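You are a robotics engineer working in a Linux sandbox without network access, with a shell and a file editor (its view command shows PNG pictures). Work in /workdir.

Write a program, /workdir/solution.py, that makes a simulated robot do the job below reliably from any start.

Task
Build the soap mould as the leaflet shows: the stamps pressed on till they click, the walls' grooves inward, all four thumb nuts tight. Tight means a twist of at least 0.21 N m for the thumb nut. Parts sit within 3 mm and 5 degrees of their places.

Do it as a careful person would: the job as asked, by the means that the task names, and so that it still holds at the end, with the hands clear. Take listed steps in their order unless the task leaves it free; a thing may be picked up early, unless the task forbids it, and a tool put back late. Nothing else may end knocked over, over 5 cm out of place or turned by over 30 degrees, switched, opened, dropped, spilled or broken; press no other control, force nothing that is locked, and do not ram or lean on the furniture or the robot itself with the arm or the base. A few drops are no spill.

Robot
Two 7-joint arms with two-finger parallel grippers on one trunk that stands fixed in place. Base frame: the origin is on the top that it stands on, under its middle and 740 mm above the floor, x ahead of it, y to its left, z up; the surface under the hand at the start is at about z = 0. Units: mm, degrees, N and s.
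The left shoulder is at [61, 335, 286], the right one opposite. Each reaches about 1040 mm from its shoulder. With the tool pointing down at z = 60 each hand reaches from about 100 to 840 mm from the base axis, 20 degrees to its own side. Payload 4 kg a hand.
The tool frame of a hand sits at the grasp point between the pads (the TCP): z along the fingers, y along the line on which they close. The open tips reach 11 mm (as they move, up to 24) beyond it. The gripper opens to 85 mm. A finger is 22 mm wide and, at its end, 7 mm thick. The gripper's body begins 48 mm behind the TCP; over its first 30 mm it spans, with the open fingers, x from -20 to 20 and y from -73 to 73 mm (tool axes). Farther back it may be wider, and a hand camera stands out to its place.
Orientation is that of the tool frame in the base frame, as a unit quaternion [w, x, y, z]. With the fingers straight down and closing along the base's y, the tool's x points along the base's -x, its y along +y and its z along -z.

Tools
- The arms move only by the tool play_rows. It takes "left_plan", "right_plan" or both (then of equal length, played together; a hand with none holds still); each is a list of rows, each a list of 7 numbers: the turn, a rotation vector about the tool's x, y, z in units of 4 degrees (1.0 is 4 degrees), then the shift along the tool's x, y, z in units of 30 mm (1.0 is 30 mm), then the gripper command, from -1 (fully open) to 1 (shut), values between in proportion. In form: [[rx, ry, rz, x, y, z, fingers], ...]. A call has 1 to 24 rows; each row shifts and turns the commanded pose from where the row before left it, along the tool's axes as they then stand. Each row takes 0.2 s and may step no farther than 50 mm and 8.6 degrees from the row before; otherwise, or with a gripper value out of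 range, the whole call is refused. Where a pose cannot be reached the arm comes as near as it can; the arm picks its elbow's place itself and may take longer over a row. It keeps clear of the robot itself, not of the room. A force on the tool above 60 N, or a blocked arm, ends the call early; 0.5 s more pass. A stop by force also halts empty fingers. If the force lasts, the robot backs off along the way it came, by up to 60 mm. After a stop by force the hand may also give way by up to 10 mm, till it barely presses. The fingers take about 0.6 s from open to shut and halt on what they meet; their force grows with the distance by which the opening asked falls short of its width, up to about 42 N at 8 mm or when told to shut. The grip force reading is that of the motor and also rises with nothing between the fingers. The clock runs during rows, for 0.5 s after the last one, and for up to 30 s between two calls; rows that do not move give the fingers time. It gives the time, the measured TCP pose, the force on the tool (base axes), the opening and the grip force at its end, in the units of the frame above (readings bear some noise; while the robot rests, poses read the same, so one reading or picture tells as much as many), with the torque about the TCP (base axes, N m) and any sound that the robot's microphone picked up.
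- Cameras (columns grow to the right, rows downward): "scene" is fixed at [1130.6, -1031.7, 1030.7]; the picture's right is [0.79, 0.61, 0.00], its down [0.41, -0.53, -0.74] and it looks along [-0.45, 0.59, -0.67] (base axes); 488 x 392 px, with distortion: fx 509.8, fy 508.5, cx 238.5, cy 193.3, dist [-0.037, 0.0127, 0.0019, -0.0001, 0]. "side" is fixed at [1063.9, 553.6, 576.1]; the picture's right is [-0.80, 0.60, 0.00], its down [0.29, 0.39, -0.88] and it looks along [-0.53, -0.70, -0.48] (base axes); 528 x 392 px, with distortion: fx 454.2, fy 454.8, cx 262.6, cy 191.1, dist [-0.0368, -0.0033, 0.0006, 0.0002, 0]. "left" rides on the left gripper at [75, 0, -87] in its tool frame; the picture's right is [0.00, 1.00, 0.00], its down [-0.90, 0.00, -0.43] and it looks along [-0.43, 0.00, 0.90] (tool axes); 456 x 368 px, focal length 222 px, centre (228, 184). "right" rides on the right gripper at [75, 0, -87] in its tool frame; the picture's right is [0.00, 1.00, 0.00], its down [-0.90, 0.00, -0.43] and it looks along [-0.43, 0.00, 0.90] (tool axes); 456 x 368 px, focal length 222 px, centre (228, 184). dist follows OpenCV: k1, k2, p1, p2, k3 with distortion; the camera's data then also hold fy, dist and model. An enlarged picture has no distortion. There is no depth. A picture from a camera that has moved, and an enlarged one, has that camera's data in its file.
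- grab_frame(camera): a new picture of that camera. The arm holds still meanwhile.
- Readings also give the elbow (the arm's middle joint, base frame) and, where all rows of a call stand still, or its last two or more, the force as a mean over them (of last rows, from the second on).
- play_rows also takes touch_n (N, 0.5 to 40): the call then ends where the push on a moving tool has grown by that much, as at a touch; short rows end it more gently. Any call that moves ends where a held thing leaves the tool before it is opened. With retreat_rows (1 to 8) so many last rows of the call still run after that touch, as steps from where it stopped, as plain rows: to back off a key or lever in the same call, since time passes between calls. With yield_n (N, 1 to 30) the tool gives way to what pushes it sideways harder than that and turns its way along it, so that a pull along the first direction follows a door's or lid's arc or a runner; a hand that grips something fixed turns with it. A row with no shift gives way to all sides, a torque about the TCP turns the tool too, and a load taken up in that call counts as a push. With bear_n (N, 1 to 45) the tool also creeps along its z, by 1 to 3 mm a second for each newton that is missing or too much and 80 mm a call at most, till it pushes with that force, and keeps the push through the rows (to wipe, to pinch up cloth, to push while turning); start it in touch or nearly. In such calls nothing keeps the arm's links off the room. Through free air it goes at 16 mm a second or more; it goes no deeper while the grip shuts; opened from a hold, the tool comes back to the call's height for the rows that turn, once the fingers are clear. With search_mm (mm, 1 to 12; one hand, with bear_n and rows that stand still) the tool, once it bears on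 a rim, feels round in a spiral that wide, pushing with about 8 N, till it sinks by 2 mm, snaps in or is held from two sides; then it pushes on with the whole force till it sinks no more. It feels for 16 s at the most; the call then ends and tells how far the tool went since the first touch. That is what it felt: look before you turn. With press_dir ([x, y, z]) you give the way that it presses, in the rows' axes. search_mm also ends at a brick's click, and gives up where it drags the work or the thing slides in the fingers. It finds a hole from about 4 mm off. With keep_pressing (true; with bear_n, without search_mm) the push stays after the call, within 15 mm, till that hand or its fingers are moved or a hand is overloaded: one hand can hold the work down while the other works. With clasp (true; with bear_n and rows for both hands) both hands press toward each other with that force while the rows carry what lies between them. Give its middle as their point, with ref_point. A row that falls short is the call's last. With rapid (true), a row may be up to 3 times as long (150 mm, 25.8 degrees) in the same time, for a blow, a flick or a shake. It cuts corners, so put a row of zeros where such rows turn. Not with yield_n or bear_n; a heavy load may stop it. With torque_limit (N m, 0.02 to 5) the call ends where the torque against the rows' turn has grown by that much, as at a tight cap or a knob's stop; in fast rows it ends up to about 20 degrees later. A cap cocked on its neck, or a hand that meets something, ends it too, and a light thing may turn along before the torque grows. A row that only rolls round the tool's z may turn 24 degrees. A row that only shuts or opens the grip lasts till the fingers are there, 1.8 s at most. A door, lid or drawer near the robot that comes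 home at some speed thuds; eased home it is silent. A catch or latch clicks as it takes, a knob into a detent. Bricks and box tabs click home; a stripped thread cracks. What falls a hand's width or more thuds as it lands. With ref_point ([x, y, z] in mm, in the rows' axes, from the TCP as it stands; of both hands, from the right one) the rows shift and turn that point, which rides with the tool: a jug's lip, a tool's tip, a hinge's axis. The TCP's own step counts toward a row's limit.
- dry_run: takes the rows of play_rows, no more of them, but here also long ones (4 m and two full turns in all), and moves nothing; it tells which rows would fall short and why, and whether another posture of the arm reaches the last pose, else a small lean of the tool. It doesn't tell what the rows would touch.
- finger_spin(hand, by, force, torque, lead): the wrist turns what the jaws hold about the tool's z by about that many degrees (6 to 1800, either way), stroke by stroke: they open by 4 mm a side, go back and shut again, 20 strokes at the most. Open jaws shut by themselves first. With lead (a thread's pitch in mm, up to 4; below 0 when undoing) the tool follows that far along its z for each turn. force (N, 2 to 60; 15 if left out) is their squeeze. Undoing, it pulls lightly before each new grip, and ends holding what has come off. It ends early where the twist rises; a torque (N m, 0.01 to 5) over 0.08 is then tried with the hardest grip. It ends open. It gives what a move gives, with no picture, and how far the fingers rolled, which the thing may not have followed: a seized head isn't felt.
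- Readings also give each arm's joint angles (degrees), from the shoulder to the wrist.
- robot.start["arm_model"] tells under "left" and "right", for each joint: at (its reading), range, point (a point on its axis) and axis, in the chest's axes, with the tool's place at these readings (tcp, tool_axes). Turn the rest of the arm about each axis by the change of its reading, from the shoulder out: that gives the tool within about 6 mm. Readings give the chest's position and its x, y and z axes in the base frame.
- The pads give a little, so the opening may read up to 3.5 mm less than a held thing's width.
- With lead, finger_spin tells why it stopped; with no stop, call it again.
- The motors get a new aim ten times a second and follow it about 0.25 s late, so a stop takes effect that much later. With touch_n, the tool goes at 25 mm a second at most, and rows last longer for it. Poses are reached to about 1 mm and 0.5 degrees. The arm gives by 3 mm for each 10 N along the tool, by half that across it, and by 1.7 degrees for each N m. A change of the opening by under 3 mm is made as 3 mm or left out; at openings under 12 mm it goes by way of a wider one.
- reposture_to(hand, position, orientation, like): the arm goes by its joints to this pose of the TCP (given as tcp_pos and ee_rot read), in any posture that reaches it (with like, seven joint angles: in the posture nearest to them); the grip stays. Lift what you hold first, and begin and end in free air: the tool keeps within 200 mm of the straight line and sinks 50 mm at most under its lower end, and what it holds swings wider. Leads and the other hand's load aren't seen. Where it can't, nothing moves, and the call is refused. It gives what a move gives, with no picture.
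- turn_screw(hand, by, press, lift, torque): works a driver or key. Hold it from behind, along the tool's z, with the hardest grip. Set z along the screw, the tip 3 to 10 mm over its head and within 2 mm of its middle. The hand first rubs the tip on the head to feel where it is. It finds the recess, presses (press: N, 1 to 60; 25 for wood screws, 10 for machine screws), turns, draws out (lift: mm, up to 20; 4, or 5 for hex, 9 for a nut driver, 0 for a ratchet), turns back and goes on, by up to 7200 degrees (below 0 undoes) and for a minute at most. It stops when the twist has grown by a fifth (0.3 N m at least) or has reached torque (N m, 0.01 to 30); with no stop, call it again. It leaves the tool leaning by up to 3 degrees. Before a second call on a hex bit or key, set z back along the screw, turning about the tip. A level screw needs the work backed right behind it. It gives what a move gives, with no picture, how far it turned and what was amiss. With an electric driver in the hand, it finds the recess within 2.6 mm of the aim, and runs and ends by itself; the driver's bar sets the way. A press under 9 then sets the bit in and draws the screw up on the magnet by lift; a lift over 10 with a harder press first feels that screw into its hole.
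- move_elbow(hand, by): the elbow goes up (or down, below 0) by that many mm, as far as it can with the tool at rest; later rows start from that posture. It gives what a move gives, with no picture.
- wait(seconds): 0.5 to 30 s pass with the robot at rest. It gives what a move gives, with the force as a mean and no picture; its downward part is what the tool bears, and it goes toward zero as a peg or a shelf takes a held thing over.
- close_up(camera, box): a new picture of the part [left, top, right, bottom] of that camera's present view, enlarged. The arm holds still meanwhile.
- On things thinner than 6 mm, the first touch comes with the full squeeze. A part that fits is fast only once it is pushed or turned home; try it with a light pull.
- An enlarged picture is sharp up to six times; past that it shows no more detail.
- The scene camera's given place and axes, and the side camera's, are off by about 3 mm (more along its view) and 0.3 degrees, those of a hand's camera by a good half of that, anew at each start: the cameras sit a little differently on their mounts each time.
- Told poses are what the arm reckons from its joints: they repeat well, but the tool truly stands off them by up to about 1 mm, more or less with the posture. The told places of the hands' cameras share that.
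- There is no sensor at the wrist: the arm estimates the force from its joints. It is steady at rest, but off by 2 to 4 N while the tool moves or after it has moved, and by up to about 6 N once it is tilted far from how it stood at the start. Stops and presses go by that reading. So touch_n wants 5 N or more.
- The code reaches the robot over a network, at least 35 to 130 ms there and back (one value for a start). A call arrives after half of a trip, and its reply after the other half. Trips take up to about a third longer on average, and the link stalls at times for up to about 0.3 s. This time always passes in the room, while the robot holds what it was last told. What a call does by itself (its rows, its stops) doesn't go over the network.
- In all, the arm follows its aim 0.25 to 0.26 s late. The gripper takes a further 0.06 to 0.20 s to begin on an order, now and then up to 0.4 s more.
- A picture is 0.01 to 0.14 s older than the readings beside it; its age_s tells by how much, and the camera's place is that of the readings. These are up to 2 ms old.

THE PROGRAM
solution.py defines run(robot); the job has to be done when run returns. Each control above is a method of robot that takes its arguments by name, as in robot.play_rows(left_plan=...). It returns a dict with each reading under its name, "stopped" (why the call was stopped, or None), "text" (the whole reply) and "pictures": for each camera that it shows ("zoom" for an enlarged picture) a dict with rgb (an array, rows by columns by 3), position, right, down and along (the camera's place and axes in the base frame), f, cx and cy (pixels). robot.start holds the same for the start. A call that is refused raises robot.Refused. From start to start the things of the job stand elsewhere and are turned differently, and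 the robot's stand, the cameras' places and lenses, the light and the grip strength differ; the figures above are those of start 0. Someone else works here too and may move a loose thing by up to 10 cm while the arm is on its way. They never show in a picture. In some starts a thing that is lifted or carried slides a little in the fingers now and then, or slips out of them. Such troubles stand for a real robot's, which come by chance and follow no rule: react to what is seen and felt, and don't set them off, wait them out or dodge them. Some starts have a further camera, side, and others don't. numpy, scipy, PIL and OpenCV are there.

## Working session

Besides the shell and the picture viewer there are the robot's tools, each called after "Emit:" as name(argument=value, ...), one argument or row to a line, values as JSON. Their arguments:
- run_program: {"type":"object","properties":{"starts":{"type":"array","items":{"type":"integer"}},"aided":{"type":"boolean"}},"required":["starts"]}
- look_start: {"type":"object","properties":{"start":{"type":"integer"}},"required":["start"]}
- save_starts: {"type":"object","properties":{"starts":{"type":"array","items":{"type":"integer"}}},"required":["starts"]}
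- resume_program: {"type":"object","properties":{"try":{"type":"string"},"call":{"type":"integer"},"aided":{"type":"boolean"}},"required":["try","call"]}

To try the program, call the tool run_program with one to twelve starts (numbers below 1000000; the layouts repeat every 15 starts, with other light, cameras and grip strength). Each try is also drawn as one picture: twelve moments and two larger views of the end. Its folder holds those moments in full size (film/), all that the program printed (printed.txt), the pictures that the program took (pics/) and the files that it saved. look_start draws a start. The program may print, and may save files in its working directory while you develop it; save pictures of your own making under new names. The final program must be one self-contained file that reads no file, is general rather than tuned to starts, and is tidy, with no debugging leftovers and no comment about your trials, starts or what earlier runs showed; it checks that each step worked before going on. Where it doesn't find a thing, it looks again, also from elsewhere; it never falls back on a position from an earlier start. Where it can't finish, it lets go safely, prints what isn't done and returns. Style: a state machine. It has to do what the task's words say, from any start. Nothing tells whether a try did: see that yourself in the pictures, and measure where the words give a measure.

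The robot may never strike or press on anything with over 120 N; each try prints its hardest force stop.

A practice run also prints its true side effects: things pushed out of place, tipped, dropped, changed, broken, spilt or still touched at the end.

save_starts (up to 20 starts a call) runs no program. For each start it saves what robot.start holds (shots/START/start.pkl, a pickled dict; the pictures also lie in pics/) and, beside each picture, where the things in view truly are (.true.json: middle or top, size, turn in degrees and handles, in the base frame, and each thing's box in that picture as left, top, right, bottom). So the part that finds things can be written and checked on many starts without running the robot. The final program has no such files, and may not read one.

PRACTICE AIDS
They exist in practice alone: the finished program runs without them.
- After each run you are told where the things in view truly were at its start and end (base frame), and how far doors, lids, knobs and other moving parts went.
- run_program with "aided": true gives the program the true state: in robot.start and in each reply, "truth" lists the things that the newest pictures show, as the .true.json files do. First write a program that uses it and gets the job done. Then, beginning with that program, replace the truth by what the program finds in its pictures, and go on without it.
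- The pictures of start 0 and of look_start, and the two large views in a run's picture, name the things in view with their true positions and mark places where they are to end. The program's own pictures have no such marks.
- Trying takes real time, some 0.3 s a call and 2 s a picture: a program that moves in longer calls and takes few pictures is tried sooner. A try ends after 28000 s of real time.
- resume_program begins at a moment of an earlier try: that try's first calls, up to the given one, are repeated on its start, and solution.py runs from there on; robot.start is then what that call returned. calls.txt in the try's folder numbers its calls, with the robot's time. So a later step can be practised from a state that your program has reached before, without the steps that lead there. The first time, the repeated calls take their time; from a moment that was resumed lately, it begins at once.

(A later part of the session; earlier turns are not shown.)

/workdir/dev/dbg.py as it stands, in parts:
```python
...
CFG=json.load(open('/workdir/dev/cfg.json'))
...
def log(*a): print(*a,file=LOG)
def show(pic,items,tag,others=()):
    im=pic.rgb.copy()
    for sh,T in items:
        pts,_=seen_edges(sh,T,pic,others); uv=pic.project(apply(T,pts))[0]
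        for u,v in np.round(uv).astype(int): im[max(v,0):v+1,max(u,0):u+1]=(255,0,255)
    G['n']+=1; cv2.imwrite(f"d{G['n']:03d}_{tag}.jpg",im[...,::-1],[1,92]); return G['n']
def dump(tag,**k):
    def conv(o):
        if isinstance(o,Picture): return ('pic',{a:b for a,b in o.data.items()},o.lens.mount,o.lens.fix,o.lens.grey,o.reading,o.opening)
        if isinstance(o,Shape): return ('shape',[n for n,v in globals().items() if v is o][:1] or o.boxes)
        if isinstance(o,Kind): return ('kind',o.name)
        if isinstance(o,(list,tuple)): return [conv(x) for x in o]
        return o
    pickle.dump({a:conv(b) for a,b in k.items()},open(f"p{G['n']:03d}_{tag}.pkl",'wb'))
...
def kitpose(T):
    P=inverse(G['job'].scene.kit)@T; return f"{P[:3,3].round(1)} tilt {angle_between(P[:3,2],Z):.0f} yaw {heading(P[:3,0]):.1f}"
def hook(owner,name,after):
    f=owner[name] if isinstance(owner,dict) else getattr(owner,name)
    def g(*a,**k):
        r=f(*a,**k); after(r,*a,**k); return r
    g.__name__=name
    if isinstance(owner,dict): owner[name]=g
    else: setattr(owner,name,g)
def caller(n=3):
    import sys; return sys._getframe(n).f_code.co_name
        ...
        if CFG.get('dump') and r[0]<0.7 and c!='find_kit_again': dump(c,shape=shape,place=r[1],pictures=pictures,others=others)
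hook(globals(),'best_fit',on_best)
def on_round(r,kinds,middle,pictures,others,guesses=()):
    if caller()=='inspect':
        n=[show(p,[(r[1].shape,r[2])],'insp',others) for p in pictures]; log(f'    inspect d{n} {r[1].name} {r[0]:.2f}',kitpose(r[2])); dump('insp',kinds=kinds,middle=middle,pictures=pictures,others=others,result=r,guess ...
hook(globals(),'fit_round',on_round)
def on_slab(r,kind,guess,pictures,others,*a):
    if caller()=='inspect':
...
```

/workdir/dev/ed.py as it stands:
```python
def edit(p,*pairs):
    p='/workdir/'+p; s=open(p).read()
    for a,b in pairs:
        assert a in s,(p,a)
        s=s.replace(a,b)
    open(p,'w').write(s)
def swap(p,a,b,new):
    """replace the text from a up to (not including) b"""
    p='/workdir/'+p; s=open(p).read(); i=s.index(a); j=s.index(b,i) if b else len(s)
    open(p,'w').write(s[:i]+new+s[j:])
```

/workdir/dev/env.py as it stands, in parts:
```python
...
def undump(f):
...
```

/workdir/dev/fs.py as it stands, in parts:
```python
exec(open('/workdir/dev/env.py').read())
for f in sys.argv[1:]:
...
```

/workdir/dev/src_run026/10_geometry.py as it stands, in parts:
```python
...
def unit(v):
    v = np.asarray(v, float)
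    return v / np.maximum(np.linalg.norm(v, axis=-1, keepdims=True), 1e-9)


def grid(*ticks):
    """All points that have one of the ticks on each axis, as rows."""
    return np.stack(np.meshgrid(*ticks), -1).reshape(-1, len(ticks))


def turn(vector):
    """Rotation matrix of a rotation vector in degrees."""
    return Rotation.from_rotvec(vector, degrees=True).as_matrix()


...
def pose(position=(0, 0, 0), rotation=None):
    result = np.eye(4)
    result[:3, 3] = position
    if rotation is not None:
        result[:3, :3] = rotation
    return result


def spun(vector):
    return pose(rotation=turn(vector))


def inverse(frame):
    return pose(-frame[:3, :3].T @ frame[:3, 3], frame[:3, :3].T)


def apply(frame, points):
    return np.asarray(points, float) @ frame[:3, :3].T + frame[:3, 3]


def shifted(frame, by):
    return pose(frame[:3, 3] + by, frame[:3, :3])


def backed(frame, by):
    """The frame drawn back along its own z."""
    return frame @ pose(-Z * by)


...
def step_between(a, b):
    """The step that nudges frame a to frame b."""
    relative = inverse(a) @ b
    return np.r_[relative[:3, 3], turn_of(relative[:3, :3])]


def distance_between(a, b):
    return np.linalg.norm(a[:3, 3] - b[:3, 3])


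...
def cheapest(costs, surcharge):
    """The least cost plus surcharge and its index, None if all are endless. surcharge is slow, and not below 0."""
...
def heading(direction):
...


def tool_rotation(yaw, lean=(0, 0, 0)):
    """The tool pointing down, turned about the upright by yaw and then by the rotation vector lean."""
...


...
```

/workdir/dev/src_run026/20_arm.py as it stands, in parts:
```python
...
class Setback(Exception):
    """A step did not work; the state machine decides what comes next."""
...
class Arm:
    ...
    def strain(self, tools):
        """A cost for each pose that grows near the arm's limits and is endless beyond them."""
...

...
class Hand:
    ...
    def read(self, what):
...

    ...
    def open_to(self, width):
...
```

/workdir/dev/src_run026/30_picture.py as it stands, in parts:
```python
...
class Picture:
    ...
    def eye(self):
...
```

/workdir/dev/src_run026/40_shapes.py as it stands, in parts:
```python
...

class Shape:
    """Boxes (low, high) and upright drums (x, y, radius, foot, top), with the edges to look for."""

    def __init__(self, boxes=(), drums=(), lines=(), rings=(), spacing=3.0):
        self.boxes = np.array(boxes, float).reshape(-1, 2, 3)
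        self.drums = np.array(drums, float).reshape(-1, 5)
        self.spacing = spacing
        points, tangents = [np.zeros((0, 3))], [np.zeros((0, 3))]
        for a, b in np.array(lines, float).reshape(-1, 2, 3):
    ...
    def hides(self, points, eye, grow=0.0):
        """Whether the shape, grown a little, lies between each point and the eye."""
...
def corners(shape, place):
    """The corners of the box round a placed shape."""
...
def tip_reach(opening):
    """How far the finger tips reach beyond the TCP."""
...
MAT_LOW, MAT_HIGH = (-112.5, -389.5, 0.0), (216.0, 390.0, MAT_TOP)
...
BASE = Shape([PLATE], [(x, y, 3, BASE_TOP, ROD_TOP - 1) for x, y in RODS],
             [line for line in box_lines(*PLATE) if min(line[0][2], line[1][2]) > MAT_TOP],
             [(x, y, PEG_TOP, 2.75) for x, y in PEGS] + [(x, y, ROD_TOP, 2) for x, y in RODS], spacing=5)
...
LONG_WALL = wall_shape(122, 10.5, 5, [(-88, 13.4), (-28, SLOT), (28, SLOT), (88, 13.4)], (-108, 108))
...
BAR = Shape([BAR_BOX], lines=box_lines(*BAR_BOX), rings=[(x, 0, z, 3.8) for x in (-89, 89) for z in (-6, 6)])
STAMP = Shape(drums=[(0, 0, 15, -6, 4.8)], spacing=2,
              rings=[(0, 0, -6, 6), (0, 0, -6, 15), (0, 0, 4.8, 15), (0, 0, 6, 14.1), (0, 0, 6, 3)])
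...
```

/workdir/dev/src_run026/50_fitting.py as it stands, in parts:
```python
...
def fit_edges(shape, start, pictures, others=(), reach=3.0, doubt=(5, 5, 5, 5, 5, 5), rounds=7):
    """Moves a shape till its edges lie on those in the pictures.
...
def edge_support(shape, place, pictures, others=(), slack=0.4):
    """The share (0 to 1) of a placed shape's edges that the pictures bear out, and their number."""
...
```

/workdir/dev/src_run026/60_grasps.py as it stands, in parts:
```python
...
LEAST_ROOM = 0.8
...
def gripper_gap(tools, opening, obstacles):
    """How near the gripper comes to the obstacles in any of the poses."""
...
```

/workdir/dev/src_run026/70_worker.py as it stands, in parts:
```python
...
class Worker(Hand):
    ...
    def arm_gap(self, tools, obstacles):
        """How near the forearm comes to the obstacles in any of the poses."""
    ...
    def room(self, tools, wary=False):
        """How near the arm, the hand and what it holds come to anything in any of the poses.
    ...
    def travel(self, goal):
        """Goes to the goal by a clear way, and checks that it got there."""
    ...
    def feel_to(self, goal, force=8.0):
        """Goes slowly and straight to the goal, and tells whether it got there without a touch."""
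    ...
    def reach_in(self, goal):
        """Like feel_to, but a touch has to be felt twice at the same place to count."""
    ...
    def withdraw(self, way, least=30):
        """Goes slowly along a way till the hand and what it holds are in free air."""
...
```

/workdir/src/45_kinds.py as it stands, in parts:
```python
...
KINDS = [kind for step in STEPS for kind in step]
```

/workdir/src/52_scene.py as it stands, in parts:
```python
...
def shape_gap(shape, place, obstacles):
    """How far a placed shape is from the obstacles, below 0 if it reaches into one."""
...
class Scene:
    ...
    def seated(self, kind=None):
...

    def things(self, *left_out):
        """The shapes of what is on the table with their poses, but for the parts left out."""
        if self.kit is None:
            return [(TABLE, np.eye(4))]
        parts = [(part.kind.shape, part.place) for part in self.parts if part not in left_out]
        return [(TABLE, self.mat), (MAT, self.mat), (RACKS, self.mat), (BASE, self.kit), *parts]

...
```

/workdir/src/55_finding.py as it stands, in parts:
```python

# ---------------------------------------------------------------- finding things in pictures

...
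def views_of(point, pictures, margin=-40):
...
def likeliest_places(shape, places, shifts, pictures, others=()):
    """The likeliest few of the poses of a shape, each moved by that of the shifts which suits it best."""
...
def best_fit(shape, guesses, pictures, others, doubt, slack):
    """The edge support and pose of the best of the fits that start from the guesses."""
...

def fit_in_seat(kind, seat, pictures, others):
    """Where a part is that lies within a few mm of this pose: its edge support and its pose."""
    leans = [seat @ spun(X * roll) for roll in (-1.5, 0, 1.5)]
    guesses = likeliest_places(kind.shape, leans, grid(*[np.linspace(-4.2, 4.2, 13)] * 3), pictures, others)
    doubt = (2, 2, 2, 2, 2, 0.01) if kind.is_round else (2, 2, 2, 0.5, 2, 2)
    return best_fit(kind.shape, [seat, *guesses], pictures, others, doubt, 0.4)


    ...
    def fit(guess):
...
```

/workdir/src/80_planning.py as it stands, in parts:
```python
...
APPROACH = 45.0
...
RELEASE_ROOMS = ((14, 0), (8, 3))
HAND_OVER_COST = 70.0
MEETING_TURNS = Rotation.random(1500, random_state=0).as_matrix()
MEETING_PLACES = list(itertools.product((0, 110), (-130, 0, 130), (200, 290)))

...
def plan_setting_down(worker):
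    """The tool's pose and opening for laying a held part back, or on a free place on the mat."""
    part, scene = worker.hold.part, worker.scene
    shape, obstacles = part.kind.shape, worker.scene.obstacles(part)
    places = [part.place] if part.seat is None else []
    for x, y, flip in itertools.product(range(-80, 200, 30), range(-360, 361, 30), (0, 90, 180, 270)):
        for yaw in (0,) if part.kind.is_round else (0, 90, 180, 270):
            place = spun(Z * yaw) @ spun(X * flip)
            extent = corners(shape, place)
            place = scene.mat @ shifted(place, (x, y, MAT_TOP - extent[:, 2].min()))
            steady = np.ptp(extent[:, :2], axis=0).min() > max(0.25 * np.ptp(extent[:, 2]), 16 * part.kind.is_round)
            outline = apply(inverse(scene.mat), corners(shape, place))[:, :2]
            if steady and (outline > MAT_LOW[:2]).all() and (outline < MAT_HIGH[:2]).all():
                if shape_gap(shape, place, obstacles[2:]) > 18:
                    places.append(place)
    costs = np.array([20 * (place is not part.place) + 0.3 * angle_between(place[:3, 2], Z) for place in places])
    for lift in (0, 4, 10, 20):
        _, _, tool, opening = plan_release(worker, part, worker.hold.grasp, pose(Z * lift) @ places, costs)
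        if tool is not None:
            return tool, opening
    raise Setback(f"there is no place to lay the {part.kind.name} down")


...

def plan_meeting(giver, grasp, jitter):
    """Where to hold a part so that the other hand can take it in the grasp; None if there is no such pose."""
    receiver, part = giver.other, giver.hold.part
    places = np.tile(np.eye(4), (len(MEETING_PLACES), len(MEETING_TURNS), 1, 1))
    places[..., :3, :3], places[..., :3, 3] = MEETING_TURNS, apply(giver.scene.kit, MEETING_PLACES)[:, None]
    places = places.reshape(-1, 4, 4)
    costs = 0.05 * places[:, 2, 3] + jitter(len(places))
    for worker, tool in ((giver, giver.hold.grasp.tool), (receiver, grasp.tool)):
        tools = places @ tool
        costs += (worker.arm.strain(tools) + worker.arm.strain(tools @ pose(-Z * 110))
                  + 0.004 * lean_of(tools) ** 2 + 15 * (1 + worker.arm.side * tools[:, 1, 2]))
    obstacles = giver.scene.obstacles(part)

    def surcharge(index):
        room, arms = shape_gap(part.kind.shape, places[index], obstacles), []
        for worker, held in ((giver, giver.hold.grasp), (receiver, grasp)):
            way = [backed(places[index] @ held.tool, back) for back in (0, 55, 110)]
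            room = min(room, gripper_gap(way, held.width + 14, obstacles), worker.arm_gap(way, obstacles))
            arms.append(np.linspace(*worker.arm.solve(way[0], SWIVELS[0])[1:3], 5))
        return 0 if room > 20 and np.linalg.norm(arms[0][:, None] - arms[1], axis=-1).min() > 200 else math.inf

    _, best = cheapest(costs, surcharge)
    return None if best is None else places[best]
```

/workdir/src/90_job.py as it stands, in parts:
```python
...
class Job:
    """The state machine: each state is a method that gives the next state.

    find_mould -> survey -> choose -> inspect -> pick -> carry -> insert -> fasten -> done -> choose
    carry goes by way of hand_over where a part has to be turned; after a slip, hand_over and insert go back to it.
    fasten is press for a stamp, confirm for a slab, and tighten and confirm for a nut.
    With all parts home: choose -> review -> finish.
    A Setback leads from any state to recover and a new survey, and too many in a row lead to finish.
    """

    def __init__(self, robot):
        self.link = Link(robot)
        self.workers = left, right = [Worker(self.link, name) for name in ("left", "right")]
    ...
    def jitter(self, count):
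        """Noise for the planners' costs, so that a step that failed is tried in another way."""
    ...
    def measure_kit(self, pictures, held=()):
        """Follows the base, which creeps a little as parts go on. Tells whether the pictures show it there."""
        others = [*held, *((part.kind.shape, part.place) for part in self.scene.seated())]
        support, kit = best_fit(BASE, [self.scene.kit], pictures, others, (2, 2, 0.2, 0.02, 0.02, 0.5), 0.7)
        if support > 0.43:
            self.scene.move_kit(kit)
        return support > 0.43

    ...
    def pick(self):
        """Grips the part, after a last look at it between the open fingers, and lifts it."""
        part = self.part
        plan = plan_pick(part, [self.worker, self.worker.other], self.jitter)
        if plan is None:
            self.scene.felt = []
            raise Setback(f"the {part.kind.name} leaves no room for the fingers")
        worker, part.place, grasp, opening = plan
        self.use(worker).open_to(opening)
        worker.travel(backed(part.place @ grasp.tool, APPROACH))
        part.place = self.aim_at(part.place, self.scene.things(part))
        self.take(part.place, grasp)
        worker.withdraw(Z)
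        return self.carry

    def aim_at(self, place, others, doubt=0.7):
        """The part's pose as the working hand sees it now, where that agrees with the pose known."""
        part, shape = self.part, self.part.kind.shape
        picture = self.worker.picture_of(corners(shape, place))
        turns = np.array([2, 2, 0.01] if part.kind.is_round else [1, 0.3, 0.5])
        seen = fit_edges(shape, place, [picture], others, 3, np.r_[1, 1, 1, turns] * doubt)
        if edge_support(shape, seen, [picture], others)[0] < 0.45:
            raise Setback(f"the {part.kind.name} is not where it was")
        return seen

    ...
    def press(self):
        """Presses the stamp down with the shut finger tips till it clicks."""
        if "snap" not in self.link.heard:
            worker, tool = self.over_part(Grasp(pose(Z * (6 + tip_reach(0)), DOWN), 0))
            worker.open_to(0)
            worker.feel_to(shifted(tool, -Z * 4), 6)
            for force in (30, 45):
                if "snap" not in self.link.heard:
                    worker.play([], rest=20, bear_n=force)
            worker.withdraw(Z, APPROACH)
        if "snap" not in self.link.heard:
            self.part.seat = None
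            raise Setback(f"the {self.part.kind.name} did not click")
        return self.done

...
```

```bash
cd /workdir; grep -B12 -m1 "cross divider left" runs/027_start103/log.txt | cut -c1-150; grep -B3 "no room" runs/027_start103/log.txt | grep inspect | head -4; n=$(grep -B3 -m1 "no room" runs/027_start103/log.txt | grep -o "d\[[0-9]*" | tr -d 'd['); python3 mont.py v/m.jpg 2 1 runs/027_start103/d${n}_insp.jpg runs/027_start103/d$((n+1))_insp.jpg; echo; grep -B5 "stopped on its way" runs/027_start99/log.txt | cut -c1-200; echo; grep -B16 "did not click" runs/027_start86/log.txt | cut -c1-150;  grep -B32 "does not go in" runs/027_start86/log.txt | grep -E "inspect|enter|lower|pick|meet|mould" | cut -c1-150
```

```text
      held d149 0.68 0.7  
[528 t932 r2648 c172] insert long divider left
      held d150 0.74 1.1 [-0.7  1.3 -0.1] 
    look_at_mould d[151] support 0.73/0 [-0.5 -0.1  0. ] tilt 0 yaw 0.0
    fitted [-0.05 -0.21 -0.  ] [[0.3, -0.0, -0.1], [0.1, 0.1, -0.1], [0.2, -0.1, 0.0], [-0.2, 0.0, -0.1]]
      held d152 0.67 0.3  
      held d153 0.68 0.5  
    enter True 0.0 [-5.79 -5.97] [-1.38  0.52 -5.88  0.03  0.06  0.1 ] [0.5 0.7 0.4]
    lower True [ 0.45  0.23  0.32  0.1   0.14 -0.07] [-0.8  1.6  7.4]
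[542 t956 r2718 c176] confirm long divider left
    kit d[154, 155] support 0.84/0 [-0.3 -0.3  0. ] tilt 0 yaw 0.0
    confirm d[156, 157] support 0.80/0 [-0.4 -0.2 52.6] tilt 0 yaw 90.0
[549 t963 r2733 c176] inspect cross divider left
    inspect d[169, 170] cross divider 0.84 [  4.9 140.8  27.2] tilt 57 yaw 0.3
    inspect d[178, 179] cross divider 0.88 [  5.2 141.9  27.2] tilt 57 yaw 0.1
    inspect d[187, 188] cross divider 0.85 [  5.2 140.9  26.9] tilt 57 yaw 0.3
    inspect d[208, 209] cross divider 0.68 [  3.7 141.6  29. ] tilt 52 yaw 0.2

      held d11 0.85 0.0  
      82 play_rows stopped in row 1 (right hand): the held thing left the tool; the commanded pose is now the measured one 
  SETBACK the lavender stamp left the fingers
[82 t171 r606 c71] recover lavender stamp right
      85 play_rows stopped in row 1 (right hand): the held thing left the tool; the commanded pose is now the measured one 
  SETBACK the left hand was stopped on its way

[139 t272 r926 c78] inspect mint stamp right
    inspect d[29, 30, 31] mint stamp 0.88 [ 190.1 -332.    21. ] tilt 0 yaw 6.5
[146 t283 r948 c79] pick mint stamp right
    pick ('right', 'grasp [ 0.   0.  18.9] from 0 w30 c3', 'open', np.float64(46.0), 'lean', 0)
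    aim_at d[32] support 0.86/137 [ 190.  -332.1   21.4] tilt 0 yaw -173.5
[152 t295 r976 c80] carry mint stamp right
      held d33 0.90 0.8  
[153 t295 r978 c81] insert mint stamp right
      held d34 0.91 0.0  
    look_at_mould d[35] support 0.82/0 [-0.3  0.2  0.1] tilt 0 yaw 0.1
      held d36 0.91 0.0  
      held d37 0.90 0.0  
    enter True 0.0 [-2.5 -2.5] [ 0.15  0.46 -2.5  -0.16 -0.17 -0.02] [-0.9 -2.   1.6]
      held d38 0.90 0.0  
    lower True [ 0.32  0.54 -0.64 -0.22 -0.27 -0.02] [-0.1 -3.2  8.7]
[167 t315 r1052 c83] press mint stamp right
  SETBACK the mint stamp did not click
    look_at_mould d[48] support 0.48/0 [ 1.2  1.8 -0. ] tilt 0 yaw -0.3
    enter False 0.0 [-0.38 -0.43] [ 0.23 -0.   -0.41  0.03  0.13  0.06] [-2.1  0.6  4.9]
    look_at_mould d[53] support 0.48/0 [ 0.1  0.1 -0. ] tilt 0 yaw 0.0
    enter False 0.9 [-0.27 -0.06] [ 0.85  0.26 -0.17  0.13 -0.27  0.15] [-0.5  0.1  5.7]
    look_at_mould d[58] support 0.46/0 [ 0.1  0.1 -0. ] tilt 0 yaw 0.0
    enter False 1.4 [-0.22 -0.1 ] [ 0.4   0.2  -0.16  0.18 -0.06  0.28] [-1.2  1.8  6.2]
    look_at_mould d[63] support 0.48/0 [-0.1 -0.1 -0. ] tilt 0 yaw -0.0
    enter False 1.9 [-0.43 -0.23] [ 0.55  0.82 -0.33  0.24 -0.13  0.16] [0.1 1.6 5.8]
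```

View /workdir/v/m.jpg

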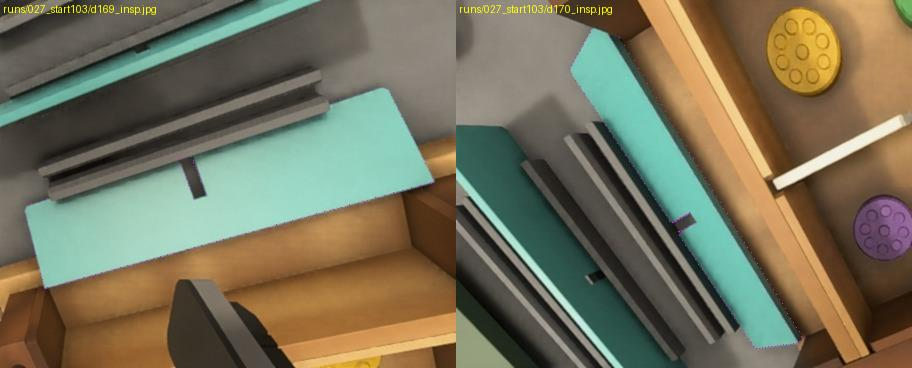

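```bash
cd /workdir && sed -n '/^ *16[89]\b/p;/^ *17[0-5]\b/p' runs/027_start86/calls.txt | cut -c1-170; grep -A22 "did not click" runs/027_start86/log.txt | sed -E 's/ +/ /g' | cut -c1-170; grep -A4 "does not go in" runs/027_start86/log.txt | cut -c1-150; grep -h -E "(look_at_mould|find_kit_again|kit) d" runs/02[67]_start*/log.txt | sed -E 's/ d\[.*\] support / /; s/\/0.*//' | sort -k2 | head -14 | tr -s ' \n' ' '; python3 mont.py v/m.jpg 3 0.8 runs/027_start86/d038_held.jpg runs/027_start86/d042_insp.jpg runs/027_start86/d048_look_at_mould.jpg
```

```text
168 317.2 s play_rows
169 318.9 s play_rows
170 321.8 s play_rows
171 326.5 s play_rows
172 331.1 s play_rows
173 332.4 s play_rows
174 334.9 s play_rows
175 335.7 s play_rows
 SETBACK the mint stamp did not click
[174 t335 r1123 c83] recover mint stamp right
[181 t349 r1149 c83] survey mint stamp right
 find_kit_again d[39, 40] support 0.70/0 [1. 0.5 0.2] tilt 0 yaw 0.1
 found 9 of 9 long wa [ 18. -296. 37.] 1; short w [ 3. -176. 37.] 0; long wa [ -61. -382. 37.] 0; cross d [ 1. 250. 37.] 1; clamp b [ 1. 299. 32.] 1; cross d [ 1. 209. 37
 found 8 of 8 mint st [40. 1. 40.] 2; mint st [202. -76. 21.] 0; thumb n [126. 213. 24.] 1; thumb n [207. 334. 25.] 6; honey s [240. 53. 9.] 10; thumb n [247. 149. 6.] 5;
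[212 t398 r1311 c146] inspect mint stamp left
 inspect d[42, 43, 44] mint stamp 0.74 [38. -0.2 37.3] tilt 0 yaw -130.4
[219 t439 r1376 c147] pick mint stamp left
 pick ('left', 'grasp [ 0. 0. 18.9] from 0 w30 c3', 'open', np.float64(46.0), 'lean', 0)
 aim_at d[45] support 0.86/138 [38.5 -0.8 37.3] tilt 0 yaw 64.6
[226 t456 r1413 c148] carry mint stamp left
 held d46 0.88 1.7 [-2.4 1.5 7. ] 
[227 t456 r1415 c149] insert mint stamp left
 228 play_rows heard: pop 
 held d47 0.86 0.1 
 look_at_mould d[48] support 0.48/0 [ 1.2 1.8 -0. ] tilt 0 yaw -0.3
 held d49 0.90 0.1 
 held d50 0.90 0.0 
 enter False 0.0 [-0.38 -0.43] [ 0.23 -0. -0.41 0.03 0.13 0.06] [-2.1 0.6 4.9]
[236 t472 r1464 c151] carry mint stamp left
 held d51 0.90 0.0 
[237 t472 r1466 c152] insert mint stamp left
  SETBACK the mint stamp does not go in
[268 t525 r1671 c160] recover mint stamp left
    reach_in failed [-0.98  0.17 -7.93  0.12 -0.14 -0.15] [-1.4  0.3  0.7]
[278 t542 r1723 c161] survey mint stamp left
    find_kit_again d[66, 67] support 0.35/0 [ 0.6 -1.1  0.1] tilt 0 yaw -0.3
 look_at_mould 0.31 find_kit_again 0.35 look_at_mould 0.46 look_at_mould 0.48 look_at_mould 0.48 look_at_mould 0.48 look_at_mould 0.49 kit 0.50 kit 0.52 look_at_mould 0.52 kit 0.53 kit 0.53 find_kit_again 0.54 kit 0.54 
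```

View /workdir/v/m.jpg

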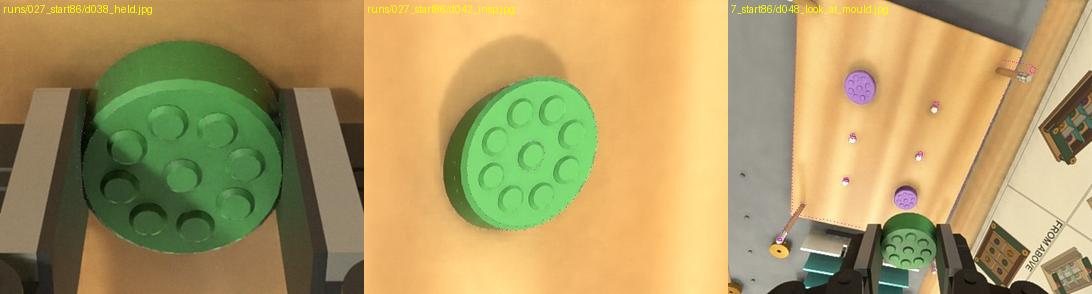

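```bash
cd /workdir && grep -n "heard" src/20_arm.py; grep -n -A12 "^def cheapest\|^def crowding\|^def gripper_gap\|^def tool_rotation" src/*.py | cut -d- -f3- | grep -v '^$' | head -50
python3 - <<'EOF'
exec(open('dev/ed.py').read())
edit('src/90_job.py',('''        """Presses the stamp down with the shut finger tips till it clicks."""''','''        """Presses the stamp down with the shut finger tips till it clicks. If no click is heard, a look decides."""'''),
('''        if "snap" not in self.link.heard:
            self.part.seat = None
            raise Setback(f"the {self.part.kind.name} did not click")
        return self.done
''','''        return self.done if "snap" in self.link.heard else self.confirm
'''),
('''        support, kit = best_fit(BASE, [self.scene.kit], pictures, others, (2, 2, 0.2, 0.02, 0.02, 0.5), 0.7)
''','''        support, kit = fit_base(self.scene.kit, pictures, others)
'''),
('''            self.scene.felt = []
            raise Setback(f"the {part.kind.name} leaves no room for the fingers")
        worker, part.place, grasp, opening = plan''','''            return self.push
        worker, part.place, grasp, opening = plan'''),
('''    def aim_at(self, place''','''    def push(self):
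        """Slides a part that leaves no room for the fingers elsewhere, if a new survey has not shown a way to it."""
        self.scene.felt = []
        worker = self.worker
        way = plan_push(worker, self.part, self.jitter) if self.setbacks > 1 else None
        if way is not None:
            worker.open_to(0)
            worker.travel(backed(way[0], APPROACH))
            if worker.reach_in(way[0]):
                worker.feel_to(way[1], 9)
                worker.feel_to(shifted(worker.tool, 4 * unit(way[0][:3, 3] - way[1][:3, 3])))
            worker.withdraw(Z)
        raise Setback(f"the {self.part.kind.name} left no room for the fingers")

    def aim_at(self, place'''),
('''    carry goes by way of hand_over where''','''    pick gives way to push where the fingers have no room.
    carry goes by way of hand_over where'''))
edit('src/55_finding.py',('''def fit_in_seat(''','''def fit_base(kit, pictures, others):
    """Where the base is that was at this pose: its edge support and its pose. A wider search has to fit far better."""
    doubt, pictures = (2, 2, 0.2, 0.02, 0.02, 0.5), views_of(kit[:3, 3], pictures, -300)
    support, near = best_fit(BASE, [kit], pictures, others, doubt, 0.7)
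    if support < 0.6:
        turns = [kit @ spun(Z * yaw) for yaw in np.arange(-4, 4.1, 0.5)]
        guesses = likeliest_places(BASE, turns, grid(*[np.arange(-15, 15.1)] * 2, 0), pictures, others)
        far_support, far = best_fit(BASE, guesses, pictures, others, doubt, 0.7)
        if far_support > max(support + 0.15, 0.6):
            return far_support, far
    return support, near


def fit_in_seat('''))
edit('src/55_finding.py',("    doubt, pictures = (2, 2, 0.2, 0.02, 0.02, 0.5), views_of(kit[:3, 3], pictures, -300)\n","    doubt = (2, 2, 0.2, 0.02, 0.02, 0.5)\n"))
edit('src/80_planning.py',('''def plan_meeting(''','''def plan_push(worker, part, jitter):
    """From where to where shut fingers can slide a part over free ground; None if there is no such way."""
    shape, middle, scene = part.kind.shape, part.place[:3, 3], worker.scene
    obstacles, skin, options = scene.obstacles(part), apply(part.place, shape.skin(4.0)) - middle, []
    for yaw, length, rise in itertools.product(range(0, 360, 15 if part.kind.is_round else 90), (90, 45, 20), (-5, 0)):
        way = turn(Z * (heading(part.place[:3, 0]) + yaw)) @ X
        behind = middle + way * ((skin @ way).min() - PUSH_STANDOFF) + Z * (rise + tip_reach(0))
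        options += [(pose(behind, tool_rotation(heading(way) + roll)), way, length) for roll in range(0, 360, 90)]
    starts, lengths = np.array([option[0] for option in options]), np.array([option[2] for option in options])
    costs = worker.arm.strain(starts) + starts[:, 2, 3] - 0.3 * lengths + jitter(len(options))
    sunk, outside = min(shape_gap(shape, part.place, obstacles), 0), max(scene.beyond_mat(middle), 0)

    def surcharge(index):
        start, way, length = options[index]
        tools = [shifted(start, way * step) for step in np.linspace(0, length + 8, 12)]
        free = (gripper_gap([backed(start, 20), backed(start, APPROACH), *tools], 0, obstacles) > LEAST_ROOM
                and worker.arm_gap(tools, obstacles) > 5 and scene.beyond_mat(middle + way * length) <= outside
                and all(shape_gap(shape, shifted(part.place, way * step), obstacles) > sunk - 1.5
                        for step in np.linspace(0, length, 12)))
        return 0 if free else math.inf

    _, best = cheapest(costs, surcharge)
    if best is None:
        return None
    start, way, length = options[best]
    return start, shifted(start, way * (length + 8))


def plan_meeting('''),("HAND_OVER_COST = 70.0\n","HAND_OVER_COST = 70.0\nPUSH_STANDOFF = 16.0\n"),
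('''            outline = apply(inverse(scene.mat), corners(shape, place))[:, :2]
            if steady and (outline > MAT_LOW[:2]).all() and (outline < MAT_HIGH[:2]).all():
                if shape_gap(shape, place, obstacles[2:]) > 18:
                    places.append(place)
''','''            if steady and scene.beyond_mat(corners(shape, place)) < 0 and shape_gap(shape, place, obstacles[2:]) > 18:
                places.append(place)
'''))
edit('src/52_scene.py',('''    def things(self''','''    def beyond_mat(self, points):
        """How far the points reach beyond the mat's rim; below 0 if all are over the mat."""
        spots = apply(inverse(self.mat), points)[..., :2]
        return np.maximum(MAT_LOW[:2] - spots, spots - MAT_HIGH[:2]).max()

    def things(self'''))
EOF
awk 'length>120' src/*.py; grep -n "^MAT_LOW\|MAT_HIGH =" src/40_shapes.py; cat > /tmp/b1.py <<'EOF'
exec(open('/workdir/dev/env.py').read())
n=0
for f in sorted(glob.glob('/workdir/runs/02[67]_start*/p*_look_at_mould.pkl')+glob.glob('/workdir/runs/02[67]_start*/p*_kit.pkl')):
    d=undump(f); oth=[tuple(x) for x in d['others']]; s0=edge_support(BASE,d['place'],d['pictures'],oth,0.7)[0]
    if s0>0.6: continue
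    t=time.time(); s,K=fit_base(d['place'],d['pictures'],oth); m=step_between(d['place'],K); n+=1
    if np.abs(m).max()>0.7: print(f[14:45],round(s0,2),round(s,2),m.round(1),round(time.time()-t,1))
print(n)
EOF
timeout 400 python3 -u /tmp/b1.py; grep -n "pick cross divider" runs/027_start103/log.txt | head -4; grep -n "inspect cross divider" runs/027_start103/log.txt | head -6
```

```text
113:    """The robot, with its newest readings and the sounds that it has heard."""
118:        self.heard = ""
126:        self.heard += "".join(line for line in reply["text"].splitlines() if line.startswith("heard"))
src/10_geometry.py:103:def cheapest(costs, surcharge):
    """The least cost plus surcharge and its index, None if all are endless. surcharge is slow, and not below 0."""
    least, best = math.inf, None
    for index in np.argsort(costs):
        if costs[index] >= least:
            break
        total = costs[index] + surcharge(index)
        if total < least:
            least, best = total, index
    return least, best
def heading(direction):
src/10_geometry.py:119:def tool_rotation(yaw, lean=(0, 0, 0)):
    """The tool pointing down, turned about the upright by yaw and then by the rotation vector lean."""
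    return turn(lean) @ turn(Z * yaw) @ DOWN
def yaw_and_lean(rotation):
    lean = swing(-Z, rotation[:, 2])
    return heading(-(turn(lean).T @ rotation)[:, 0]), lean
def lean_of(tools):
    """How far each tool leans from straight down."""
    return np.degrees(np.arccos(np.clip(-np.asarray(tools)[..., 2, 2], -1, 1)))
src/60_grasps.py:70:def gripper_gap(tools, opening, obstacles):
    """How near the gripper comes to the obstacles in any of the poses."""
    fingers, rest = gripper_points(round(2 * opening) / 2)
    room = gap(apply_each(tools, fingers), obstacles)
    if room < -2:
        return room
    for rods in (apply(place, ROD_POINTS) for shape, place in obstacles if shape is BASE):
        room = min(room, gap(rods, [(gripper_shape(round(opening)), tool) for tool in tools]) - 6)
    return min(room, gap(apply_each(tools, rest), obstacles) - 4)
src/60_grasps.py:81:def crowding(room, least):
    """A cost for having little room, endless under the least."""
    return math.inf if room < least else 2.0 * max(5 - room, 0)
191:MAT_LOW, MAT_HIGH = (-112.5, -389.5, 0.0), (216.0, 390.0, MAT_TOP)
026_start87/p290_kit.pkl 0.53 0.73 [-0.1  2.5  0.  -0.   0.   0.2] 0.4
026_start88/p268_kit.pkl 0.55 0.66 [-1.2  0.4 -0.  -0.  -0.  -0.1] 0.0
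026_start94/p258_look_at_mould. 0.59 0.82 [ 3.7 -1.3  0.  -0.  -0.  -0.1] 0.2
026_start94/p263_look_at_mould. 0.55 0.81 [ 3.3 -1.5  0.  -0.  -0.  -0.1] 0.2
026_start94/p268_look_at_mould. 0.49 0.7 [ 3.3 -1.4  0.  -0.  -0.  -0.2] 0.2
027_start86/p048_look_at_mould. 0.48 0.88 [ 0.3  5.2 -0.2  0.   0.  -0.6] 0.4
027_start86/p053_look_at_mould. 0.48 0.87 [ 0.3  5.3 -0.1  0.   0.  -0.6] 0.4
027_start86/p058_look_at_mould. 0.46 0.88 [ 0.2  5.2 -0.2  0.   0.  -0.6] 0.4
027_start86/p063_look_at_mould. 0.48 0.89 [ 0.3  5.2 -0.2  0.   0.  -0.6] 0.4
34
245:[554 t970 r2747 c177] pick cross divider left
262:[604 t1080 r2992 c217] pick cross divider right
274:[648 t1180 r3226 c264] pick cross divider left
286:[690 t1274 r3438 c312] pick cross divider right
243:[549 t963 r2733 c176] inspect cross divider left
260:[599 t1040 r2925 c216] inspect cross divider right
272:[642 t1139 r3156 c263] inspect cross divider left
284:[685 t1234 r3377 c312] inspect cross divider right
296:[728 t1332 r3597 c369] inspect cross divider left
314:[761 t1409 r3757 c374] inspect cross divider left
```

```bash
cd /workdir && grep -E "look_at_mould|kit d|enter|confirm d" runs/026_start94/log.txt | sed -n '/d\[24[0-9]/,/d\[28[0-9]/p' | tr -s ' ' | cut -c1-80 | head -22; sed -i 's/if s0>0.6: continue/if s0<=0.6: continue/' /tmp/b1.py; sed -i 's/^n=0/n=0; import inspect; exec(open("\/workdir\/src\/55_finding.py").read().replace("if support < 0.6:","if True:").replace("max(support + 0.15, 0.6)","support"))/' /tmp/b1.py; timeout 500 python3 -u /tmp/b1.py
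```

```text
 look_at_mould d[243] support 0.85/0 [-0.5 -0. 0. ] tilt 0 yaw -0.3
 enter True 0.0 [-5.56 -5.24] [ 0.22 -0.15 -5.4 0.02 -0.63 -0.33] [ 0.1 -1. -0.3
 kit d[248, 249] support 0.57/0 [-0.7 1.2 -0. ] tilt 0 yaw -0.1
 confirm d[250, 251] support 0.66/0 [-88.8 107.2 98.7] tilt 1 yaw 0.0
 look_at_mould d[258] support 0.59/0 [-1.4 0.9 0. ] tilt 0 yaw 0.2
 enter False 0.0 [-1.58 -2.01] [-1.31 -0.93 -1.8 -0.16 0.7 0.21] [0.3 0.2 4. ]
 look_at_mould d[263] support 0.55/0 [0.1 0.4 0. ] tilt 0 yaw 0.1
 enter False 0.9 [-2. -2.18] [-1.63 -0.64 -2.09 0. 0.37 0.03] [1.4 0.9 4.9]
 look_at_mould d[268] support 0.49/0 [ 0.3 -0.1 0. ] tilt 0 yaw 0.0
 enter False 1.4 [-2.34 -2.78] [-1.71 -0.58 -2.56 -0. 0.89 -0.13] [ 2.3 -2.7 3.8
 look_at_mould d[273] support 0.56/0 [-0.5 0.1 0. ] tilt 0 yaw -0.0
 enter True 1.9 [-5.36 -6.47] [-1.87 -1.73 -5.92 -0.26 2. -0.16] [ 4.2 -2.1 0.7]
 kit d[278, 279] support 0.68/0 [ 3.4 -1. 0. ] tilt 0 yaw 0.0
 confirm d[280, 281] support 0.86/0 [ 88.9 -108.2 98. ] tilt 1 yaw -0.0
026_start92/p283_kit.pkl 0.68 0.72 [ 0.2  2.1  0.  -0.  -0.   0.1] 0.4
026_start93/p265_look_at_mould. 0.65 0.68 [-1.3 -0.3 -0.   0.   0.  -0.4] 0.2
026_start94/p214_kit.pkl 0.62 0.71 [ 0.4  2.8 -0.   0.  -0.   0.2] 0.4
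026_start95/p264_kit.pkl 0.65 0.74 [-2.2 -0.1 -0.  -0.   0.  -0.3] 0.4
027_start97/p216_look_at_mould. 0.7 0.7 [ 1.8  1.5  0.  -0.   0.   1. ] 0.2
78
```

```bash
cd /workdir && python3 - <<'EOF'
exec(open('dev/ed.py').read())
swap('src/55_finding.py','def fit_base(','def fit_in_seat(','''def fit_base(kit, riders, pictures, others):
    """Where the base is that was near this pose: its edge support and its pose.

    Walls hide most of its edges and resemble the rest, so the riders count too: shapes with their seats on it.
    """
    def rated(place):
        supports = [edge_support(BASE, place, pictures, others, 0.7)]
        for shape, seat in riders:
            rest = [other for other in others if distance_between(other[1], kit @ seat) > 6]
            supports.append(edge_support(shape, place @ seat, pictures, rest, 1.0))
        shares, counts = np.transpose(supports)
        counts[1:] *= min(counts[0] / (counts[1:].sum() + 1), 1)
        return shares @ counts / (counts.sum() + 1), place

    turns = [kit @ spun(Z * yaw) for yaw in np.arange(-4, 4.1, 0.5)]
    guesses = [kit, *likeliest_places(BASE, turns, grid(*[np.arange(-15, 15.1)] * 2, 0), pictures, others)]
    return max((rated(fit_edges(BASE, guess, pictures, others, reach, (2, 2, 0.2, 0.02, 0.02, 0.5)))
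                for guess in guesses for reach in (0.8, 2.5)), key=lambda fit: fit[0])


''')
edit('src/90_job.py',('''        others = [*held, *((part.kind.shape, part.place) for part in self.scene.seated())]
        support, kit = fit_base(self.scene.kit, pictures, others)
''','''        seated = self.scene.seated()
        others = [*held, *((part.kind.shape, part.place) for part in seated)]
        riders = [(part.kind.shape, part.seat) for part in seated if part.kind.shape in (STAMP, LONG_WALL, BAR)]
        support, kit = fit_base(self.scene.kit, riders, pictures, others)
'''))
edit('dev/dbg.py',("hook(globals(),'best_fit',on_best)","""hook(globals(),'best_fit',on_best)
def on_base(r,kit,riders,pictures,others):
    c=caller(4); c='kit' if c=='confirm' else c
    n=[show(p,[(BASE,r[1])],c,others) for p in pictures[:2]]; log(f'    {c} d{n} support {r[0]:.2f}/0',kitpose(r[1]))
    if CFG.get('dump') and (r[0]<0.65 or distance_between(kit,r[1])>1.3) and c!='find_kit_again': dump(c,kit=kit,place=r[1],pictures=pictures,others=others)
hook(globals(),'fit_base',on_base)"""))
EOF
cat > /tmp/b2.py <<'EOF'
exec(open('/workdir/dev/env.py').read())
E=[]
for f in sorted(glob.glob('/workdir/runs/02[67]_start*/p*_look_at_mould.pkl')+glob.glob('/workdir/runs/02[67]_start*/p*_kit.pkl')):
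    d=undump(f); oth=[tuple(x) for x in d['others']]; K0=d['place']; P=d['pictures']
    R=[(k.shape,st,i) for k in KINDS if k.shape in(STAMP,LONG_WALL,BAR) for st in k.seats for i,(s,p) in enumerate(oth) if s is k.shape and distance_between(p,K0@st)<6]
    t=time.time(); s,K=fit_base(K0,[r[:2] for r in R],P,oth); t=time.time()-t
    big=[r for r in R if r[0] is BAR] or [r for r in R if r[0] is LONG_WALL]; offs=[]
    for sh,st,i in big:
        k=[k for k in KINDS if k.shape is sh][0]; ss,F=fit_in_seat(k,K@st,P,[o for j,o in enumerate(oth) if j!=i]); offs.append([(F[:3,3]-(Q@st)[:3,3])[:2] for Q in (K0,K)])
    e=np.linalg.norm(np.mean(offs,0),axis=1) if offs else [0,0]; E.append((*e,s,t))
    if max(e)>1.6 or s<0.55: print(f[14:40],round(s,2),np.round(e,1),step_between(K0,K)[[0,1,5]].round(1))
E=np.array(E); print(len(E),E.mean(0),E.max(0))
EOF
timeout 560 python3 -u /tmp/b2.py
```

```text
026_start77/p195_kit.pkl 0.62 [2.3 2.3] [0. 0. 0.]
026_start77/p265_kit.pkl 0.62 [1.7 1.6] [-0.  -0.1  0. ]
026_start87/p211_kit.pkl 0.61 [1.7 1.4] [-0.2 -0.3  0.1]
026_start87/p220_look_at_m 0.51 [2.8 4.1] [-0.5  2.6 -0.1]
026_start87/p280_kit.pkl 0.72 [2.4 2.3] [ 0.1 -0.   0. ]
026_start87/p290_kit.pkl 0.72 [2.6 0.6] [0.1 2.5 0.1]
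026_start88/p268_kit.pkl 0.57 [2.5 2.4] [1.7 0.5 0.6]
026_start88/p298_kit.pkl 0.63 [3.9 2.7] [ 1.4 -0.3  0.2]
026_start88/p303_kit.pkl 0.69 [2.4 2.3] [0.1 0.1 0. ]
026_start89/p229_kit.pkl 0.61 [2.5 2.5] [-0.  0.  0.]
026_start91/p252_kit.pkl 0.66 [2.3 2.3] [ 0.1 -0.1  0.1]
026_start91/p283_look_at_m 0.66 [1.8 1.5] [ 0.5  0.  -0.2]
026_start93/p211_kit.pkl 0.69 [2.4 2.3] [ 0.1  0.1 -0.1]
026_start93/p226_kit.pkl 0.66 [1.7 1.7] [ 0.  0. -0.]
026_start94/p214_kit.pkl 0.66 [2.4 0.4] [1.1 2.5 0.6]
026_start94/p249_kit.pkl 0.57 [2.7 2.5] [0.3 0.  0.1]
026_start94/p258_look_at_m 0.74 [3.6 0.3] [ 3.7 -1.3 -0. ]
026_start94/p263_look_at_m 0.72 [3.3 1.6] [ 3.3 -1.5 -0.1]
026_start94/p268_look_at_m 0.67 [3.2 0.4] [ 3.3 -1.4 -0.2]
026_start94/p273_look_at_m 0.59 [3.8 0.5] [ 3.6 -2.  -0.3]
026_start96/p243_kit.pkl 0.65 [1.6 1.6] [ 0. -0. -0.]
026_start96/p258_kit.pkl 0.61 [2.5 1.4] [ 1.4 -0.2 -0.6]
026_start96/p263_kit.pkl 0.61 [0.6 1.9] [ 0.4 -1.6 -0.4]
027_start101/p201_look_at_ 0.7 [1.6 1.6] [-0. -0. -0.]
027_start102/p216_look_at_ 0.6 [2.1 1.8] [ 0.1 -0.2  0.2]
027_start97/p206_look_at_m 0.64 [2.9 2.9] [-0.  0. -0.]
027_start99/p234_kit.pkl 0.61 [1.6 1.1] [ 0.4 -0.3  0.2]
112 [1.09 0.91 0.68 0.77] [3.92 4.15 0.86 1.22]
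```

```bash
cd /workdir && grep -n "^class \|^def " src/40_shapes.py | head -8; python3 - <<'EOF'
exec(open('dev/ed.py').read())
swap('src/55_finding.py','def fit_base(','def fit_in_seat(','''def fit_base(kit, riders, pictures, others):
    """Where the base is that was near this pose, with the riders (shapes and their seats) on it: support and pose.

    Walls hide most of its edges and resemble the rest, so it is fitted with the riders first, and then alone.
    """
    mould, doubt = Assembly([(BASE, np.eye(4)), *riders]), np.array([2, 2, 0.2, 0.02, 0.02, 0.5])
    support, place = best_fit(mould, [kit], pictures, others, doubt, 0.8)
    if support < 0.6:
        turns = [kit @ spun(Z * yaw) for yaw in np.arange(-4, 4.1, 0.8)]
        guesses = likeliest_places(mould, turns, grid(*[np.arange(-15, 16, 1.5)] * 2, 0), pictures, others)
        support, place = best_fit(mould, [place, *guesses[:2]], pictures, others, doubt, 0.8)
    others = [*others, *((shape, place @ seat) for shape, seat in riders)]
    return support, fit_edges(BASE, place, pictures, others, 0.8, 0.25 * doubt)


''')
s=open('src/40_shapes.py').read(); i=s.index('\n\ndef ',s.index('class Shape'))
s=s[:i]+'''

class Assembly:
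    """Placed shapes that move as one."""

    def __init__(self, members):
        self.members = [(shape, place, inverse(place)) for shape, place in members]

    def edges(self, eye):
        """The edge points and tangents of the members that the eye sees past the other members."""
        found = []
        for shape, place, back in self.members:
            points, tangents = shape.edges(apply(back, eye))
            points, seen = apply(place, points), np.ones(len(points), bool)
            for other, _, into in self.members:
                if into is not back:
                    seen[seen] = ~other.hides(apply(into, points[seen]), apply(into, eye), -0.5)
            found.append(np.stack([points, tangents @ place[:3, :3].T])[:, seen])
        return np.concatenate(found, 1)
'''+s[i:]
open('src/40_shapes.py','w').write(s)
edit('src/90_job.py',('''        seated = self.scene.seated()
        others = [*held, *((part.kind.shape, part.place) for part in seated)]
        riders = [(part.kind.shape, part.seat) for part in seated if part.kind.shape in (STAMP, LONG_WALL, BAR)]
        support, kit = fit_base(self.scene.kit, riders, pictures, others)
''','''        riders = [(part.kind.shape, part.seat) for part in self.scene.seated()]
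        support, kit = fit_base(self.scene.kit, riders, pictures, held)
'''))
edit('dev/dbg.py',("dump(c,kit=kit,","dump(c,kit=kit,riders=riders,"))
s=open('/tmp/b2.py').read()
s=s.replace("for k in KINDS if k.shape in(STAMP,LONG_WALL,BAR) for","for k in KINDS for").replace("distance_between(p,K0@st)<6","distance_between(p,K0@st)<9").replace("for r in R],P,oth)","for r in R],P,[o for j,o in enumerate(oth) if j not in [r[2] for r in R]])").replace("max(e)>1.6 or s<0.55","e[1]>1.0 or s<0.55")
open('/tmp/b2.py','w').write(s)
EOF
timeout 570 python3 -u /tmp/b2.py
```

```text
4:class Shape:
93:def box_corners(low, high):
97:def corners(shape, place):
102:def box_lines(low, high):
106:def wall_shape(half_length, half_thickness, depth, grooves, holes=()):
126:def flares_of(wall):
133:def divider_shape(half_length, notches, side):
145:def tip_reach(opening):
026_start77/p195_kit.pkl 0.7 [2.2 2. ] [ 0.2 -0.1  0. ]
026_start77/p265_kit.pkl 0.68 [2.2 2.1] [ 0.2  0.  -0.1]
026_start87/p211_kit.pkl 0.66 [2.  1.6] [-1.1 -1.3 -0.5]
026_start87/p220_look_at_m 0.72 [3.  3.2] [ 0.4  2.  -0.1]
026_start87/p256_kit.pkl 0.73 [1. 1.] [ 0.  -0.1 -0.1]
026_start87/p280_kit.pkl 0.76 [3.  2.8] [ 0.1 -0.1  0. ]
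026_start87/p295_kit.pkl 0.75 [1.4 1.2] [ 0.2 -0.  -0. ]
026_start88/p268_kit.pkl 0.75 [2.4 2.1] [ 0.4 -0.2  0.1]
026_start88/p298_kit.pkl 0.78 [4.2 2.5] [ 1.7 -0.6  0.3]
026_start88/p303_kit.pkl 0.78 [2.3 2.1] [0.2 0.1 0.1]
026_start89/p229_kit.pkl 0.76 [2.3 1.4] [-0.  -1.   0.1]
026_start90/p217_kit.pkl 0.77 [1.6 1. ] [-0.3 -0.7 -0.2]
026_start90/p275_kit.pkl 0.77 [1.1 2.2] [-0.  -1.2 -0.1]
026_start92/p337_kit.pkl 0.69 [1.4 1.1] [ 0.1 -0.2  0. ]
026_start93/p211_kit.pkl 0.74 [1.3 1.1] [-0.1  0.2  0. ]
026_start93/p226_kit.pkl 0.72 [1.8 1.6] [ 0.   0.2 -0. ]
026_start94/p234_kit.pkl 0.74 [1.5 1.2] [ 0.3  0.2 -0.1]
026_start94/p249_kit.pkl 0.7 [3.1 2.3] [ 0.9 -0.2  0.3]
026_start94/p263_look_at_m 0.69 [3.3 1.4] [ 3.2 -1.3  0. ]
026_start94/p268_look_at_m 0.69 [3.2 1.1] [ 3.2 -1.3 -0. ]
026_start95/p264_kit.pkl 0.74 [2.4 2.5] [ 0.1 -0.1  0. ]
026_start96/p243_kit.pkl 0.7 [1.6 1.4] [ 0.1  0.2 -0.1]
027_start101/p201_look_at_ 0.71 [1.7 1.5] [ 0.  -0.2 -0. ]
027_start102/p216_look_at_ 0.73 [2.4 1.8] [ 0.4 -0.5  0.3]
027_start102/p240_look_at_ 0.69 [0.6 1.1] [ 0.1 -0.6  0. ]
027_start106/p194_kit.pkl 0.8 [1.2 1.2] [ 0.   0.1 -0. ]
027_start86/p226_kit.pkl 0.76 [1.4 1.2] [ 0.   0.3 -0. ]
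027_start97/p161_look_at_m 0.76 [0.9 1.1] [ 0.2  0.2 -0.2]
027_start97/p206_look_at_m 0.69 [2.4 3. ] [ 0.4  0.5 -0.3]
027_start98/p205_kit.pkl 0.72 [1.1 1.1] [-0.1  0.1  0.1]
027_start98/p246_look_at_m 0.68 [0.7 1. ] [-0.3  0.1  0.1]
027_start99/p222_kit.pkl 0.75 [1.3 1.2] [ 0.3  0.  -0.1]
027_start99/p234_kit.pkl 0.76 [1.7 1.1] [ 0.3 -0.5  0.1]
027_start99/p253_look_at_m 0.71 [1.2 1.2] [-0.1 -0.1  0. ]
112 [1.11 0.85 0.74 0.37] [4.19 3.22 0.87 0.6 ]
```

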